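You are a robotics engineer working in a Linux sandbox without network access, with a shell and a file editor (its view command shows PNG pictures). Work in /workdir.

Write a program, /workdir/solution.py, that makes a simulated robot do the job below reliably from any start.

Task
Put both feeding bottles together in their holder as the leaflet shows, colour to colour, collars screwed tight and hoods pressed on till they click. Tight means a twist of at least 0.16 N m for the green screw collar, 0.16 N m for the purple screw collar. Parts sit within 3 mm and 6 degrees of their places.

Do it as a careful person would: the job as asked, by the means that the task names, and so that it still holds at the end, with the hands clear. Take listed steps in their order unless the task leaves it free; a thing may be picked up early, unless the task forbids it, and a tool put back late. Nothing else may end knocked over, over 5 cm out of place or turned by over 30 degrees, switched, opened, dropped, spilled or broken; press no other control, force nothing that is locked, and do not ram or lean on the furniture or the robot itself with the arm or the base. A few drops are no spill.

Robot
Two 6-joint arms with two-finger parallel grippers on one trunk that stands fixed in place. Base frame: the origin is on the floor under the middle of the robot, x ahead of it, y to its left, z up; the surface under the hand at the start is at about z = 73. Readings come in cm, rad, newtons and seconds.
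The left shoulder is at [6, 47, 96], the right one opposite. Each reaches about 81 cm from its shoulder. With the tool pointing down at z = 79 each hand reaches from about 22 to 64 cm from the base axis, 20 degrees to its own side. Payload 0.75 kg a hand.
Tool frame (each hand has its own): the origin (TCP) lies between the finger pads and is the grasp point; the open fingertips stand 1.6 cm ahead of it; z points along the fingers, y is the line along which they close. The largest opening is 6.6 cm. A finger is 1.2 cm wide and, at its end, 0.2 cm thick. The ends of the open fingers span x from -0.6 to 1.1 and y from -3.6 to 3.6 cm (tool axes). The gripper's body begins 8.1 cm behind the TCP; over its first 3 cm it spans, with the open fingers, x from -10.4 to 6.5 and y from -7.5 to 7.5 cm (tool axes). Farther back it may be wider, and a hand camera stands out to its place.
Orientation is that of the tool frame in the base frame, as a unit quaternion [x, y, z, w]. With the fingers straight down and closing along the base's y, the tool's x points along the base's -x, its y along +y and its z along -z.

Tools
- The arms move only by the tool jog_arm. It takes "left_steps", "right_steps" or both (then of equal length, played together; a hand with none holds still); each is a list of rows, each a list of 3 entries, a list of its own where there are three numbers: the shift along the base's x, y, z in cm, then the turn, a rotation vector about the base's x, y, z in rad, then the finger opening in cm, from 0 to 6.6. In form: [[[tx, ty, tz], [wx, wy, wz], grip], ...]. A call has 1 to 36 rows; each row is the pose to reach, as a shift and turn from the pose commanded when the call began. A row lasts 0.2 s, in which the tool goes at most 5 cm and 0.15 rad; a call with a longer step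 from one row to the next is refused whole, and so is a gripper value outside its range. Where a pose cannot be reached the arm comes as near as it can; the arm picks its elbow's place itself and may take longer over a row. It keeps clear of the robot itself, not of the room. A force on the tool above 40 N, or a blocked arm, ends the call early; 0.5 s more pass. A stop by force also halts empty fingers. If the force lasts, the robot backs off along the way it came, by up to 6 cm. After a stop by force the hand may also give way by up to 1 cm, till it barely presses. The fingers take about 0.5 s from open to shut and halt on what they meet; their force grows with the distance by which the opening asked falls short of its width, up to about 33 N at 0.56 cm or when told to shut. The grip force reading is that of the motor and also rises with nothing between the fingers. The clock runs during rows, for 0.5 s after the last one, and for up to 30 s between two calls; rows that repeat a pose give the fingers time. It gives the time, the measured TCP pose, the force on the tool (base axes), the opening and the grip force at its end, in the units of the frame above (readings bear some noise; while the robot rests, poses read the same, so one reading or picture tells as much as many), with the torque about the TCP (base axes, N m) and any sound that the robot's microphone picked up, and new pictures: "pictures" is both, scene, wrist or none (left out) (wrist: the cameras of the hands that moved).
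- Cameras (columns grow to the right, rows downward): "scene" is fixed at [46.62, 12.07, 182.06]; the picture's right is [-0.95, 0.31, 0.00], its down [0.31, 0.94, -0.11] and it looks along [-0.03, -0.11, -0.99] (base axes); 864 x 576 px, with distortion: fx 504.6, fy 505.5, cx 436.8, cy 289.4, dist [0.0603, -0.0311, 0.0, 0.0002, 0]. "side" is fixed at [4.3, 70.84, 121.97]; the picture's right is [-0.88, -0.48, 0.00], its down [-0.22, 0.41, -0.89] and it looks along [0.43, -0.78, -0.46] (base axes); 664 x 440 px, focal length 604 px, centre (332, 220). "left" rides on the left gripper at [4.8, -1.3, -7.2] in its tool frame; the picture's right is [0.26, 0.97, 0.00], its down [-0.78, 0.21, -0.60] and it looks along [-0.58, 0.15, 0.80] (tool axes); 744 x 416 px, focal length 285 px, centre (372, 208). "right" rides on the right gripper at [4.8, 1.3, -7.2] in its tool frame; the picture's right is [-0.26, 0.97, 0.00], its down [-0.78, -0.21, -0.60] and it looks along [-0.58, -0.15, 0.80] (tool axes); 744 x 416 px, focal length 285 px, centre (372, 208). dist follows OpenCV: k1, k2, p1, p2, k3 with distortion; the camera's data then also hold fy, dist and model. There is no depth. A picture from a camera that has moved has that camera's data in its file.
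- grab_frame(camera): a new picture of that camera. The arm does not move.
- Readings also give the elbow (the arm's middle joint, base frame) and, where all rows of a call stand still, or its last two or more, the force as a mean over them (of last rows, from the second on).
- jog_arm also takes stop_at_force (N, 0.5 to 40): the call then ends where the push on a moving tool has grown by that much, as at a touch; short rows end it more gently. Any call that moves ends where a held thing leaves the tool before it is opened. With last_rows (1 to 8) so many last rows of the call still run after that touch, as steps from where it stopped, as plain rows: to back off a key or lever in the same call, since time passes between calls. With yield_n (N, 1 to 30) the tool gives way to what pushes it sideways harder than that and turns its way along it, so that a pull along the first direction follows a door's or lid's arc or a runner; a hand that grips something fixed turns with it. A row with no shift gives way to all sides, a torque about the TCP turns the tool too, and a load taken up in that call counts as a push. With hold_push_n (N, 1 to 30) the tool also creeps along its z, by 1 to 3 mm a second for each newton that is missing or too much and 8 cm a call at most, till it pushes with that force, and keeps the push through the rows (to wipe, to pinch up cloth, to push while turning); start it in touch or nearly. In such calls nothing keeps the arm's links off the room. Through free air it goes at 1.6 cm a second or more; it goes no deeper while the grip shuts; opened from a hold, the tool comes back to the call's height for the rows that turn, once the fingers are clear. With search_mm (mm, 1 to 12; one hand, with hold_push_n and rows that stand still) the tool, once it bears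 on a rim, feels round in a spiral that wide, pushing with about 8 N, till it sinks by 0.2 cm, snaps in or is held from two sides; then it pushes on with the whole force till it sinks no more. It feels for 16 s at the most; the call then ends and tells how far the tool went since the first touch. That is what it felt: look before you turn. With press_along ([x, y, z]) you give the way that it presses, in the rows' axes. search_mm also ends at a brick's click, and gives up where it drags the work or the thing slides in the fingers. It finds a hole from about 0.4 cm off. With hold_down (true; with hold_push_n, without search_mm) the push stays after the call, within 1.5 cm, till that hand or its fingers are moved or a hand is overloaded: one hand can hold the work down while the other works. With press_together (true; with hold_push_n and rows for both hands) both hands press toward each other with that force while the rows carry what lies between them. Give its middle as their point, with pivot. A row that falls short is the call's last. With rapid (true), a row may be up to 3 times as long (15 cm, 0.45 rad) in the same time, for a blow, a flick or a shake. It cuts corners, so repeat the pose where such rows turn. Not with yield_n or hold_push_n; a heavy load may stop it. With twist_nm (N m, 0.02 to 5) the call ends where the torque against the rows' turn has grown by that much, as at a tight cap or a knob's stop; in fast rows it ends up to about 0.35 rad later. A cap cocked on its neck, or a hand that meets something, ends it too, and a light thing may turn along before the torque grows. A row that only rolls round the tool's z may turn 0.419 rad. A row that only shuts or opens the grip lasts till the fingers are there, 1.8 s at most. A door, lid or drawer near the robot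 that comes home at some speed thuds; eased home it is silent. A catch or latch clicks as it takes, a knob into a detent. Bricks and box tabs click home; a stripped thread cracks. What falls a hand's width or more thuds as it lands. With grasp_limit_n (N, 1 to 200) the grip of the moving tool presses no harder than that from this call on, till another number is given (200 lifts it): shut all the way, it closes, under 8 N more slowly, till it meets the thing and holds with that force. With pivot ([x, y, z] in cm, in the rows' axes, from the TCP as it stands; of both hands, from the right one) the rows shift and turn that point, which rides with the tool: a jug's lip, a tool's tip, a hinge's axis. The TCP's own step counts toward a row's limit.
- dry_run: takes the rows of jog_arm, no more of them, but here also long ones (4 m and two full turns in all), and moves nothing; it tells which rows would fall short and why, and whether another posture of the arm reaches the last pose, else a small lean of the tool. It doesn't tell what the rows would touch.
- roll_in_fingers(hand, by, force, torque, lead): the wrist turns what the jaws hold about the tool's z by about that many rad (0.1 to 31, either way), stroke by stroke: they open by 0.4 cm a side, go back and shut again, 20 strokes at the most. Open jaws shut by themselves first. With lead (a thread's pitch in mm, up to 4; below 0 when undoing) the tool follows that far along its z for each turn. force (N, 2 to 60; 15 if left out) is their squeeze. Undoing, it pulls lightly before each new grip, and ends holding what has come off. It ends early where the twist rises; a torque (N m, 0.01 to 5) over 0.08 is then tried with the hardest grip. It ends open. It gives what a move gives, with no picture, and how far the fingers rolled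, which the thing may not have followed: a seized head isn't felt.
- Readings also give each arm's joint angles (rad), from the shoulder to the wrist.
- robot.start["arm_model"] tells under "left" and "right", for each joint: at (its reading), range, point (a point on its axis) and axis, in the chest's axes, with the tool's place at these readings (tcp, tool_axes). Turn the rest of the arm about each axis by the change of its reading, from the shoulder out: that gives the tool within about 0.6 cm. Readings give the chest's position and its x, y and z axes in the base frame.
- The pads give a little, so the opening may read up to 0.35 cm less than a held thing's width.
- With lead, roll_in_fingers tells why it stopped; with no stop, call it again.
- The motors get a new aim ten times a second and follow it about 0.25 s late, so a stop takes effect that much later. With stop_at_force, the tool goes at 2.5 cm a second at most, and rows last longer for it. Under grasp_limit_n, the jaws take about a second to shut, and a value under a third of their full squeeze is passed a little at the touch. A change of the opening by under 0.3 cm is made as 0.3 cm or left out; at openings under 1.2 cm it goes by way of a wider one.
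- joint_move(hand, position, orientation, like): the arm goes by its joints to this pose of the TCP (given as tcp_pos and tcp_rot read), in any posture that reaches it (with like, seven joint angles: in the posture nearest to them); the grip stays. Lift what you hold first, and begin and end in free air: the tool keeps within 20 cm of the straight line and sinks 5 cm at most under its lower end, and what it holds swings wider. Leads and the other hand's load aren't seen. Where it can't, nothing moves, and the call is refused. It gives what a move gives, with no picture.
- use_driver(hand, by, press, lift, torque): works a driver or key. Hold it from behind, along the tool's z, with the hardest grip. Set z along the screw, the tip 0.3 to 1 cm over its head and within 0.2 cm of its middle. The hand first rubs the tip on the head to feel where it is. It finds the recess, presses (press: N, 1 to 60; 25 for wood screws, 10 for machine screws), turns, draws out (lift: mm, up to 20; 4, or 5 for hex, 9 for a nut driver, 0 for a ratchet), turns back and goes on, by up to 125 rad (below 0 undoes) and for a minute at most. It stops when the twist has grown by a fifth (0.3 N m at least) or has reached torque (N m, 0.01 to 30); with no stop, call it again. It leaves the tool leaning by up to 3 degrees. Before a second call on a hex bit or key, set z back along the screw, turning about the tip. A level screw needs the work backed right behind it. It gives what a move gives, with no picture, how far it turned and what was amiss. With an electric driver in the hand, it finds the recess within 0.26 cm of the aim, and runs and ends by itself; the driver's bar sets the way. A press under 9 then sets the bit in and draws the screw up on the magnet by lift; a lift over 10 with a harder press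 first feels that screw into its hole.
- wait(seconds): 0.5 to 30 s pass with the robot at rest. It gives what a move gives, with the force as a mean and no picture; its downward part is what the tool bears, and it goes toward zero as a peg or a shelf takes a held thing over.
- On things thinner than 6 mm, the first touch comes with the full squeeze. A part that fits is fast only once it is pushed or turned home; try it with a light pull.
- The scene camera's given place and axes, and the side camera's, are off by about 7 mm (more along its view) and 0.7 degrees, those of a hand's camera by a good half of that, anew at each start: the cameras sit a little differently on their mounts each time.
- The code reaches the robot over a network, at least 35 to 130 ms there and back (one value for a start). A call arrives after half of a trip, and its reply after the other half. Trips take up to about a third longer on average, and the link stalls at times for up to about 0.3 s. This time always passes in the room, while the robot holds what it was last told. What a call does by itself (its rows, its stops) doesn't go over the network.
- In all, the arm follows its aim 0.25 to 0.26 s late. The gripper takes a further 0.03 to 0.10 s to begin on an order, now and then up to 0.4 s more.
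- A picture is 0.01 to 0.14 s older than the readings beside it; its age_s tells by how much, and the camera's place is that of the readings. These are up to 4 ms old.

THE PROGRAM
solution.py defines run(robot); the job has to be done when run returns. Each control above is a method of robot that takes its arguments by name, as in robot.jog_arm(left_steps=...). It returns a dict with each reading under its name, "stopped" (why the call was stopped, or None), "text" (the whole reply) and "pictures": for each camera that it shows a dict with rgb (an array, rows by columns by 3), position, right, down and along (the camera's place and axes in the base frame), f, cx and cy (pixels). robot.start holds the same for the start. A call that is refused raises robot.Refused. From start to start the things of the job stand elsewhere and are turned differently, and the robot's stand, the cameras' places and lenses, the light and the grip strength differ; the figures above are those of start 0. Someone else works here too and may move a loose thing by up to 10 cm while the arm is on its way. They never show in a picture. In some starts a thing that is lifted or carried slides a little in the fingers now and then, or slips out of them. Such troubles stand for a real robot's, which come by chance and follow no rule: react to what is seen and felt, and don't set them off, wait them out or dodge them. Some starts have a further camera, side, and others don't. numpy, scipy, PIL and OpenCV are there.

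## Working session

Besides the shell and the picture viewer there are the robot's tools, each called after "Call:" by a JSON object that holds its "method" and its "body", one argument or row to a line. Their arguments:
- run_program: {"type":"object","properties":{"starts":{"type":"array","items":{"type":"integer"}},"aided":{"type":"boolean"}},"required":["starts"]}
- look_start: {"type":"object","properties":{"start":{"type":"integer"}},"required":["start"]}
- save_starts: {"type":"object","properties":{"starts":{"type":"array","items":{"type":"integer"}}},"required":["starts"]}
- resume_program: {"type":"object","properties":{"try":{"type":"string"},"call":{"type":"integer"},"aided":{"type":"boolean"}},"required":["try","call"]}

Start 0 reads:
time: 0.0
left_tcp_pos: [34.21, 8.96, 103.62]
left_tcp_rot: [0.001, 1.0, 0.01, -0.006]
left_force: [0.0, 0.8, 0.4]
left_moment: [0.01, 0.01, -0.04]
left_width: 6.59
left_grip_force: 0.1
left_joint angles: [0.934, 0.431, 0.0, 1.045, 0.0, 1.688, 0.93]
left_elbow: [16.7, 32.6, 120.79]
right_tcp_pos: [36.38, -29.27, 101.19]
right_tcp_rot: [-0.001, 1.0, -0.005, -0.008]
right_force: [0.2, -0.2, 0.0]
right_moment: [0.01, 0.02, -0.01]
right_width: 6.59
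right_grip_force: 0.1
right_joint angles: [0.529, 0.0, 0.0, 1.733, 0.0, 1.429, 0.525]
right_elbow: [11.1, -44.0, 126.0]
chest position: [0.01, 0.0, 95.99]
chest axes: [[1.0, 0.0, 0.0], [0.0, 1.0, 0.0], [0.0, 0.0, 1.0]]
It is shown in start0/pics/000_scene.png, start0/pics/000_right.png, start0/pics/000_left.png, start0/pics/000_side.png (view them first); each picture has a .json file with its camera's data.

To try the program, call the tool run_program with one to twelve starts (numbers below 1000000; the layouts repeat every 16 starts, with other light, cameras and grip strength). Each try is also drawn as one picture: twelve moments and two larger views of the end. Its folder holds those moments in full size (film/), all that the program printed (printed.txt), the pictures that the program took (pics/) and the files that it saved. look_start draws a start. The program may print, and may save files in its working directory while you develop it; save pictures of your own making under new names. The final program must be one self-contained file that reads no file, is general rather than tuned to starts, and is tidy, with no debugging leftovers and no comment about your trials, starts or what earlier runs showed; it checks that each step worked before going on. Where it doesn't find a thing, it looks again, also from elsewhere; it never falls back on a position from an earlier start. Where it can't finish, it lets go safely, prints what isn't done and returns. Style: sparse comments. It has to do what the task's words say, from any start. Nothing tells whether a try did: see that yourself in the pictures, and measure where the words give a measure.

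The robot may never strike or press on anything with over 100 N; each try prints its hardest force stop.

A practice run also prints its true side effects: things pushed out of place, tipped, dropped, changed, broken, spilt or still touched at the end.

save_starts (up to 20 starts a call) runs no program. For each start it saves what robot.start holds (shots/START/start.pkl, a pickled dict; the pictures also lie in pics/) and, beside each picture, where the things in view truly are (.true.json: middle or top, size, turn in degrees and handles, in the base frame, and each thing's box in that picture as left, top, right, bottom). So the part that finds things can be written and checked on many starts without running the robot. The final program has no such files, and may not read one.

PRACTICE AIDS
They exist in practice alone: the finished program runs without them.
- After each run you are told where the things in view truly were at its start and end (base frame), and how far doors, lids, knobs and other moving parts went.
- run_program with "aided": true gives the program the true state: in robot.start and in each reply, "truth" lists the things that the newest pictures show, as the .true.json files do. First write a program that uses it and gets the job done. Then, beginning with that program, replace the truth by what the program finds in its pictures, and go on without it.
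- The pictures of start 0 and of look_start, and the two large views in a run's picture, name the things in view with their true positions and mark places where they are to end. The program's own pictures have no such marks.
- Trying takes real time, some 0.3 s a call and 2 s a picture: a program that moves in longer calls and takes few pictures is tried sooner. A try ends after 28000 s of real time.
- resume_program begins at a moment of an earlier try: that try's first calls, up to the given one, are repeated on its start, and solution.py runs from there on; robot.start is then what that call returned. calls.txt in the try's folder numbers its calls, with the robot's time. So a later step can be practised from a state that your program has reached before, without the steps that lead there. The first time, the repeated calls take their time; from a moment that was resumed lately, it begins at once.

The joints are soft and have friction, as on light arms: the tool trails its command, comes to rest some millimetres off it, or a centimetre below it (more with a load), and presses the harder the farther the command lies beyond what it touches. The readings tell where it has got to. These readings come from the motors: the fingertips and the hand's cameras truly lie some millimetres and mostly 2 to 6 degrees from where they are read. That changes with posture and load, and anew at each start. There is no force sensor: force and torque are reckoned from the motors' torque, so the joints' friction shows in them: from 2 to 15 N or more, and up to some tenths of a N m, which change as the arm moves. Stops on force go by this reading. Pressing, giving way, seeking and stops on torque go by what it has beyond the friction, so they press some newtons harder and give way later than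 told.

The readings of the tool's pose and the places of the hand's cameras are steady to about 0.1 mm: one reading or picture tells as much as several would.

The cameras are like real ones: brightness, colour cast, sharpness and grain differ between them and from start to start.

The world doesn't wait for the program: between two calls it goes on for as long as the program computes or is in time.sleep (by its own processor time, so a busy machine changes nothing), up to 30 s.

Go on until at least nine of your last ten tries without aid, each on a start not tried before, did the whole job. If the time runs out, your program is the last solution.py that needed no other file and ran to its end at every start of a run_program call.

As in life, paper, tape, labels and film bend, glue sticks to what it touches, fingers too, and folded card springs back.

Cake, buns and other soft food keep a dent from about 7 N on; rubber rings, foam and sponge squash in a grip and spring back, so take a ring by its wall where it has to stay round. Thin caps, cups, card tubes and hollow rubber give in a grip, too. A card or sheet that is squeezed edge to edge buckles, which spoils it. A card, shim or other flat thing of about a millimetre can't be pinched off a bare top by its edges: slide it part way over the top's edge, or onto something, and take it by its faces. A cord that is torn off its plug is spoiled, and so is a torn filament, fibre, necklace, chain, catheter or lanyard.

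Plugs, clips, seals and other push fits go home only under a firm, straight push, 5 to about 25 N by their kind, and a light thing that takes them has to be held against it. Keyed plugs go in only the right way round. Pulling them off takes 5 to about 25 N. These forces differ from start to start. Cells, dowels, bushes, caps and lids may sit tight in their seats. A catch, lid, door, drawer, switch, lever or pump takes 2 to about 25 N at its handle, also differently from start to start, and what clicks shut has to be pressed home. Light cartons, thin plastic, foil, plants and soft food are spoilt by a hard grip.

```bash
cd /workdir; ls -laR . | head -50; nproc; free -g; python3 -c "import cv2, numpy, scipy; print(cv2.__version__, numpy.__version__, scipy.__version__)"; python3 --version
```

```text
.:
total 16
drwxr-xr-x  4 agent agent 4096 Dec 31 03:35 .
drwxr-xr-x 22 root  root  4096 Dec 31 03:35 ..
drwxr-xr-x  2 agent agent 4096 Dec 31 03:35 pics
drwxr-xr-x  3 agent agent 4096 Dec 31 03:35 start0

./pics:
total 8
drwxr-xr-x 2 agent agent 4096 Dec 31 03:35 .
drwxr-xr-x 4 agent agent 4096 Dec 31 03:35 ..

./start0:
total 12
drwxr-xr-x 3 agent agent 4096 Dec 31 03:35 .
drwxr-xr-x 4 agent agent 4096 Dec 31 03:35 ..
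drwxr-xr-x 2 agent agent 4096 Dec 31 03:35 pics

./start0/pics:
total 1916
drwxr-xr-x 2 agent agent   4096 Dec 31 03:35 .
drwxr-xr-x 3 agent agent   4096 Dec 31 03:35 ..
-rw-r--r-- 1 agent agent    194 Jan  1  1970 000_left.json
-rw-r--r-- 1 agent agent 397894 Jan  1  1970 000_left.png
-rw-r--r-- 1 agent agent    197 Jan  1  1970 000_right.json
-rw-r--r-- 1 agent agent 382222 Jan  1  1970 000_right.png
-rw-r--r-- 1 agent agent    271 Jan  1  1970 000_scene.json
-rw-r--r-- 1 agent agent 648807 Jan  1  1970 000_scene.png
-rw-r--r-- 1 agent agent    191 Jan  1  1970 000_side.json
-rw-r--r-- 1 agent agent 498705 Jan  1  1970 000_side.png
2
               total        used        free      shared  buff/cache   available
Mem:               3           0           3           0           0           3
Swap:              0           0           0
4.12.0 2.3.5 1.16.1
Python 3.13.15
```

View /workdir/start0/pics/000_scene.png

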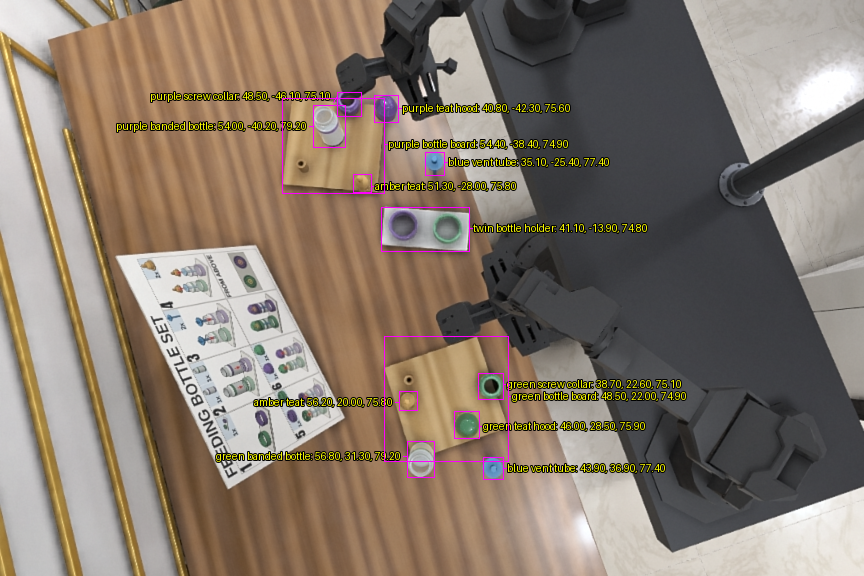

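View /workdir/start0/pics/000_right.png

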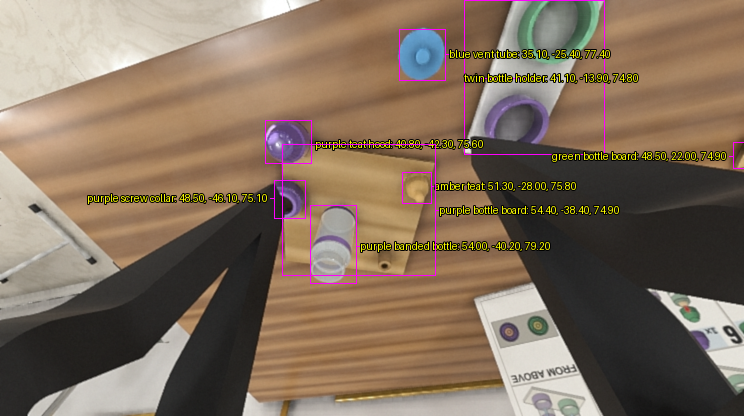

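View /workdir/start0/pics/000_left.png

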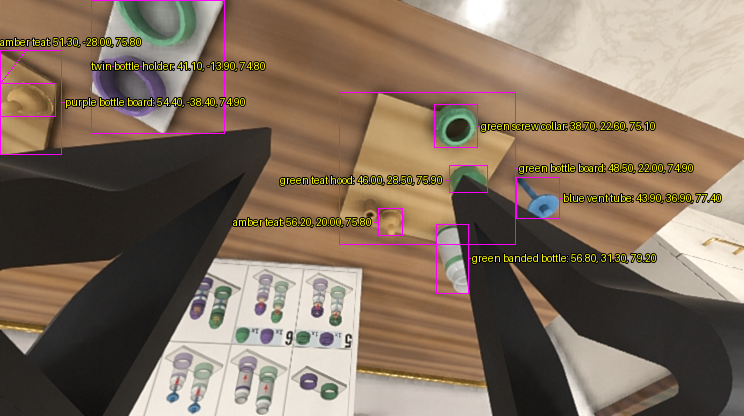

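View /workdir/start0/pics/000_side.png

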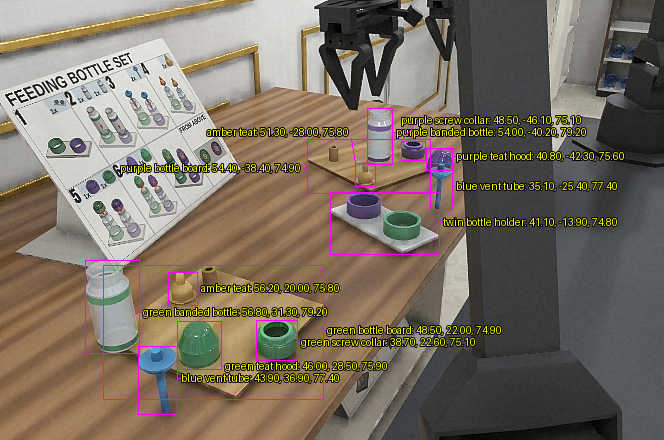

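Call:
{"method": "save_starts", "body": {
  "starts": [0,1,2,3,4,5,6,7,8,9,10,11,12,13,14,15]
}}

```text
shots/0: start.pkl, pics/000_scene.true.json, pics/000_right.true.json, pics/000_left.true.json, pics/000_side.true.json
shots/1: start.pkl, pics/000_scene.true.json, pics/000_right.true.json, pics/000_left.true.json, pics/000_side.true.json
shots/2: start.pkl, pics/000_scene.true.json, pics/000_right.true.json, pics/000_left.true.json, pics/000_side.true.json
shots/3: start.pkl, pics/000_scene.true.json, pics/000_right.true.json, pics/000_left.true.json, pics/000_side.true.json
shots/4: start.pkl, pics/000_scene.true.json, pics/000_right.true.json, pics/000_left.true.json, pics/000_side.true.json
shots/5: start.pkl, pics/000_scene.true.json, pics/000_right.true.json, pics/000_left.true.json, pics/000_side.true.json
shots/6: start.pkl, pics/000_scene.true.json, pics/000_right.true.json, pics/000_left.true.json, pics/000_side.true.json
shots/7: start.pkl, pics/000_scene.true.json, pics/000_right.true.json, pics/000_left.true.json, pics/000_side.true.json
shots/8: start.pkl, pics/000_scene.true.json, pics/000_right.true.json, pics/000_left.true.json, pics/000_side.true.json
shots/9: start.pkl, pics/000_scene.true.json, pics/000_right.true.json, pics/000_left.true.json, pics/000_side.true.json
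shots/10: start.pkl, pics/000_scene.true.json, pics/000_right.true.json, pics/000_left.true.json, pics/000_side.true.json
shots/11: start.pkl, pics/000_scene.true.json, pics/000_right.true.json, pics/000_left.true.json, pics/000_side.true.json
shots/12: start.pkl, pics/000_scene.true.json, pics/000_right.true.json, pics/000_left.true.json, pics/000_side.true.json
shots/13: start.pkl, pics/000_scene.true.json, pics/000_right.true.json, pics/000_left.true.json, pics/000_side.true.json
shots/14: start.pkl, pics/000_scene.true.json, pics/000_right.true.json, pics/000_left.true.json, pics/000_side.true.json
shots/15: start.pkl, pics/000_scene.true.json, pics/000_right.true.json, pics/000_left.true.json, pics/000_side.true.json
```

```bash
cd /workdir; cat start0/pics/*.json; ls -R shots | head -40
```

```text
{"position": [29.51, 7.53, 110.95], "right": [-0.2529, 0.9673, 0.0216], "down": [0.7843, 0.1919, 0.5899], "along": [0.5664, 0.166, -0.8072], "f": 285.4, "cx": 372.0, "cy": 208.0, "age_s": 0.032}{"position": [31.7, -27.9, 108.47], "right": [0.2536, 0.9672, -0.0139], "down": [0.7862, -0.1977, 0.5854], "along": [0.5634, -0.1594, -0.8106], "f": 285.4, "cx": 372.0, "cy": 208.0, "age_s": 0.016}{"position": [46.62, 12.07, 182.06], "right": [-0.9493, 0.3143, 0.0], "down": [0.3123, 0.9435, -0.1108], "along": [-0.0348, -0.1051, -0.9938], "f": 504.6, "cx": 436.8, "cy": 289.4, "fy": 505.5, "dist": [0.0603, -0.0311, 0.0, 0.0002, 0], "model": "radial", "age_s": 0.035}{"position": [4.3, 70.84, 121.97], "right": [-0.8771, -0.4803, 0.0], "down": [-0.2218, 0.4051, -0.887], "along": [0.426, -0.778, -0.4618], "f": 604.4, "cx": 332.0, "cy": 220.0, "age_s": 0.06}shots:
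0
1
10
11
12
13
14
15
2
3
4
5
6
7
8
9

shots/0:
pics
start.pkl

shots/0/pics:
000_left.json
000_left.png
000_left.true.json
000_right.json
000_right.png
000_right.true.json
000_scene.json
000_scene.png
000_scene.true.json
000_side.json
000_side.png
000_side.true.json

shots/1:
pics
start.pkl
```

```bash
cd /workdir; cat shots/0/pics/000_scene.true.json; echo; python3 -c "
import pickle, numpy as np
d=pickle.load(open('shots/0/start.pkl','rb'))
for k,v in d.items():
    if k=='pictures':
        for c,p in v.items():
            print(c,{a:(b if a!='rgb' else b.shape) for a,b in p.items()})
    else: print(k,':',v)
"
```

```text
{"time_s": 0.0, "things": [{"name": "twin bottle holder", "centre": [41.1, -13.9, 74.8], "size": [19.0, 8.5, 3.5], "yaw": -23.0, "tilt": 0, "foot_top_z": [73.0, 76.5], "box": [381, 207, 469, 251]}, {"name": "green banded bottle", "centre": [56.8, 31.3, 79.2], "size": [5.1, 5.1, 10.8], "yaw": 62.0, "tilt": 0, "foot_top_z": [73.8, 84.6], "box": [407, 441, 434, 477]}, {"name": "blue vent tube", "centre": [43.9, 36.9, 77.4], "size": [3.9, 3.9, 8.8], "yaw": 20.0, "tilt": 0, "foot_top_z": [73.0, 81.8], "box": [483, 457, 503, 479]}, {"name": "amber teat", "centre": [56.2, 20.0, 75.8], "size": [3.9, 3.9, 4.0], "yaw": 104.0, "tilt": 0, "foot_top_z": [73.8, 77.8], "box": [399, 391, 417, 410]}, {"name": "purple banded bottle", "centre": [54.0, -40.2, 79.2], "size": [5.1, 5.1, 10.8], "yaw": 28.0, "tilt": 0, "foot_top_z": [73.8, 84.6], "box": [313, 105, 345, 147]}, {"name": "blue vent tube", "centre": [35.1, -25.4, 77.4], "size": [3.9, 3.9, 8.8], "yaw": -7.0, "tilt": 0, "foot_top_z": [73.0, 81.8], "box": [425, 152, 444, 175]}, {"name": "amber teat", "centre": [51.3, -28.0, 75.8], "size": [3.9, 3.9, 4.0], "yaw": 159.0, "tilt": 0, "foot_top_z": [73.8, 77.8], "box":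 [353, 174, 371, 192]}, {"name": "green screw collar", "centre": [38.7, 22.6, 75.1], "size": [5.0, 5.0, 2.6], "yaw": 10.0, "tilt": 0, "foot_top_z": [73.8, 76.5], "box": [478, 373, 503, 399]}, {"name": "green teat hood", "centre": [46.0, 28.5, 75.9], "size": [4.9, 4.9, 4.3], "yaw": -90.0, "tilt": 0, "foot_top_z": [73.8, 78.1], "box": [454, 411, 479, 438]}, {"name": "purple screw collar", "centre": [48.5, -46.1, 75.1], "size": [5.0, 5.0, 2.6], "yaw": -119.0, "tilt": 0, "foot_top_z": [73.8, 76.5], "box": [337, 92, 361, 116]}, {"name": "purple teat hood", "centre": [40.8, -42.3, 75.6], "size": [4.9, 4.9, 4.3], "yaw": 108.0, "tilt": 13, "foot_top_z": [72.9, 78.4], "box": [374, 95, 398, 122]}, {"name": "purple bottle board", "centre": [54.4, -38.4, 74.9], "size": [20.0, 21.0, 3.8], "yaw": -113.0, "tilt": 0, "foot_top_z": [73.0, 76.8], "box": [282, 98, 384, 193]}, {"name": "green bottle board", "centre": [48.5, 22.0, 74.9], "size": [20.0, 21.0, 3.8], "yaw": -90.0, "tilt": 0, "foot_top_z": [73.0, 76.8], "box": [384, 336, 508, 461]}]}
stopped : None
text : time: 0.0
left_tcp_pos: [34.21, 8.96, 103.62]
left_tcp_rot: [0.001, 1.0, 0.01, -0.006]
left_force: [0.0, 0.8, 0.4]
left_moment: [0.01, 0.01, -0.04]
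left_width: 6.59
left_grip_force: 0.1
left_joint angles: [0.934, 0.431, 0.0, 1.045, 0.0, 1.688, 0.93]
left_elbow: [16.7, 32.6, 120.79]
right_tcp_pos: [36.38, -29.27, 101.19]
right_tcp_rot: [-0.001, 1.0, -0.005, -0.008]
right_force: [0.2, -0.2, 0.0]
right_moment: [0.01, 0.02, -0.01]
right_width: 6.59
right_grip_force: 0.1
right_joint angles: [0.529, 0.0, 0.0, 1.733, 0.0, 1.429, 0.525]
right_elbow: [11.1, -44.0, 126.0]
chest position: [0.01, 0.0, 95.99]
chest axes: [[1.0, 0.0, 0.0], [0.0, 1.0, 0.0], [0.0, 0.0, 1.0]]
time : 0.0
left_tcp_pos : [34.21, 8.96, 103.62]
left_tcp_rot : [0.001, 1.0, 0.01, -0.006]
left_force : [0.0, 0.8, 0.4]
left_moment : [0.01, 0.01, -0.04]
left_width : 6.59
left_grip_force : 0.1
left_joint angles : [0.934, 0.431, 0.0, 1.045, 0.0, 1.688, 0.93]
left_elbow : [16.7, 32.6, 120.79]
right_tcp_pos : [36.38, -29.27, 101.19]
right_tcp_rot : [-0.001, 1.0, -0.005, -0.008]
right_force : [0.2, -0.2, 0.0]
right_moment : [0.01, 0.02, -0.01]
right_width : 6.59
right_grip_force : 0.1
right_joint angles : [0.529, 0.0, 0.0, 1.733, 0.0, 1.429, 0.525]
right_elbow : [11.1, -44.0, 126.0]
chest position : [0.01, 0.0, 95.99]
chest axes : [[1.0, 0.0, 0.0], [0.0, 1.0, 0.0], [0.0, 0.0, 1.0]]
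scene {'position': array([ 46.62,  12.07, 182.06]), 'right': array([-0.9493,  0.3143,  0.    ]), 'down': array([ 0.3123,  0.9435, -0.1108]), 'along': array([-0.0348, -0.1051, -0.9938]), 'f': 504.6, 'cx': 436.8, 'cy': 289.4, 'fy': 505.5, 'dist': array([ 0.0603, -0.0311,  0.    ,  0.0002,  0.    ]), 'model': 'radial', 'age_s': 0.035, 'rgb': (576, 864, 3)}
right {'position': array([ 31.7 , -27.9 , 108.47]), 'right': array([ 0.2536,  0.9672, -0.0139]), 'down': array([ 0.7862, -0.1977,  0.5854]), 'along': array([ 0.5634, -0.1594, -0.8106]), 'f': 285.4, 'cx': 372.0, 'cy': 208.0, 'age_s': 0.016, 'rgb': (416, 744, 3)}
left {'position': array([ 29.51,   7.53, 110.95]), 'right': array([-0.2529,  0.9673,  0.0216]), 'down': array([0.7843, 0.1919, 0.5899]), 'along': array([ 0.5664,  0.166 , -0.8072]), 'f': 285.4, 'cx': 372.0, 'cy': 208.0, 'age_s': 0.032, 'rgb': (416, 744, 3)}
side {'position': array([  4.3 ,  70.84, 121.97]), 'right': array([-0.8771, -0.4803,  0.    ]), 'down': array([-0.2218,  0.4051, -0.887 ]), 'along': array([ 0.426 , -0.778 , -0.4618]), 'f': 604.4, 'cx': 332.0, 'cy': 220.0, 'age_s': 0.06, 'rgb': (440, 664, 3)}
arm_model : {'left': {'at': [0.93288, 0.43092, 0.00017, 1.04528, 0.0, 1.68826, 0.92939], 'range': [[-3.05433, 3.05433], [-1.81514, 1.22173], [0.0, 0.0], [0.03491, 3.10669], [-3.05433, 3.05433], [-1.8326, 2.19911], [-3.05433, 3.05433]], 'point': [[6.0, 47.0, -4.81], [6.0, 47.0, 0.0], [6.0, 47.0, 0.0], [16.69, 32.58, 24.77], [28.54, 16.59, 26.65], [34.47, 8.59, 27.6], [34.33, 8.79, 17.13]], 'axis': [[0.0, 0.0, -1.0], [0.8034, 0.5955, 0.0], [0.0, 0.0, 0.0], [0.8034, 0.5955, 0.0], [-0.5929, 0.7998, -0.0943], [0.8033, 0.5955, 0.0001], [0.0137, -0.0186, 0.9997]], 'slides': [False, False, False, False, False, False, False], 'tcp': [34.2, 8.96, 7.63], 'tool_axes':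 [[-0.9999, 0.0025, 0.013], [0.0028, 0.9998, 0.0186], [-0.0129, 0.0186, -0.9997]]}, 'right': {'at': [0.52831, -0.00017, 0.0, 1.73276, -0.00017, 1.42873, 0.525], 'range': [[-3.05433, 3.05433], [-1.81514, 1.22173], [0.0, 0.0], [0.03491, 3.10669], [-3.05433, 3.05433], [-1.8326, 2.19911], [-3.05433, 3.05433]], 'point': [[6.0, -47.0, -4.8], [6.0, -47.0, 0.0], [6.0, -47.0, 0.0], [11.14, -44.0, 30.0], [28.18, -34.05, 26.78], [36.71, -29.08, 25.17], [36.53, -29.18, 14.7]], 'axis': [[0.0, 0.0, 1.0], [-0.5041, 0.8636, 0.0], [0.0, 0.0, 0.0], [-0.5041, 0.8636, 0.0], [0.8524, 0.4975, -0.1611], [-0.5041, 0.8636, -0.0001], [-0.0169, -0.01, -0.9998]], 'slides': [False, False, False, False, False, False, False], 'tcp': [36.38, -29.28, 5.2], 'tool_axes': [[-0.9999, -0.0026, 0.0161], [-0.0027, 0.9999, -0.01], [-0.0161, -0.01, -0.9998]]}}
```

```bash
cd /workdir; python3 -c "
from PIL import Image
im=Image.open('shots/0/pics/000_side.png'); im.crop((0,30,260,270)).resize((1300,1200),Image.LANCZOS).save('/tmp/a.png')
im=Image.open('shots/0/pics/000_scene.png'); im.crop((100,230,360,500)).rotate(-110,expand=True,resample=Image.BICUBIC).resize((1400,1400),Image.LANCZOS).save('/tmp/b.png')
"
```

```text
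(no output)
```

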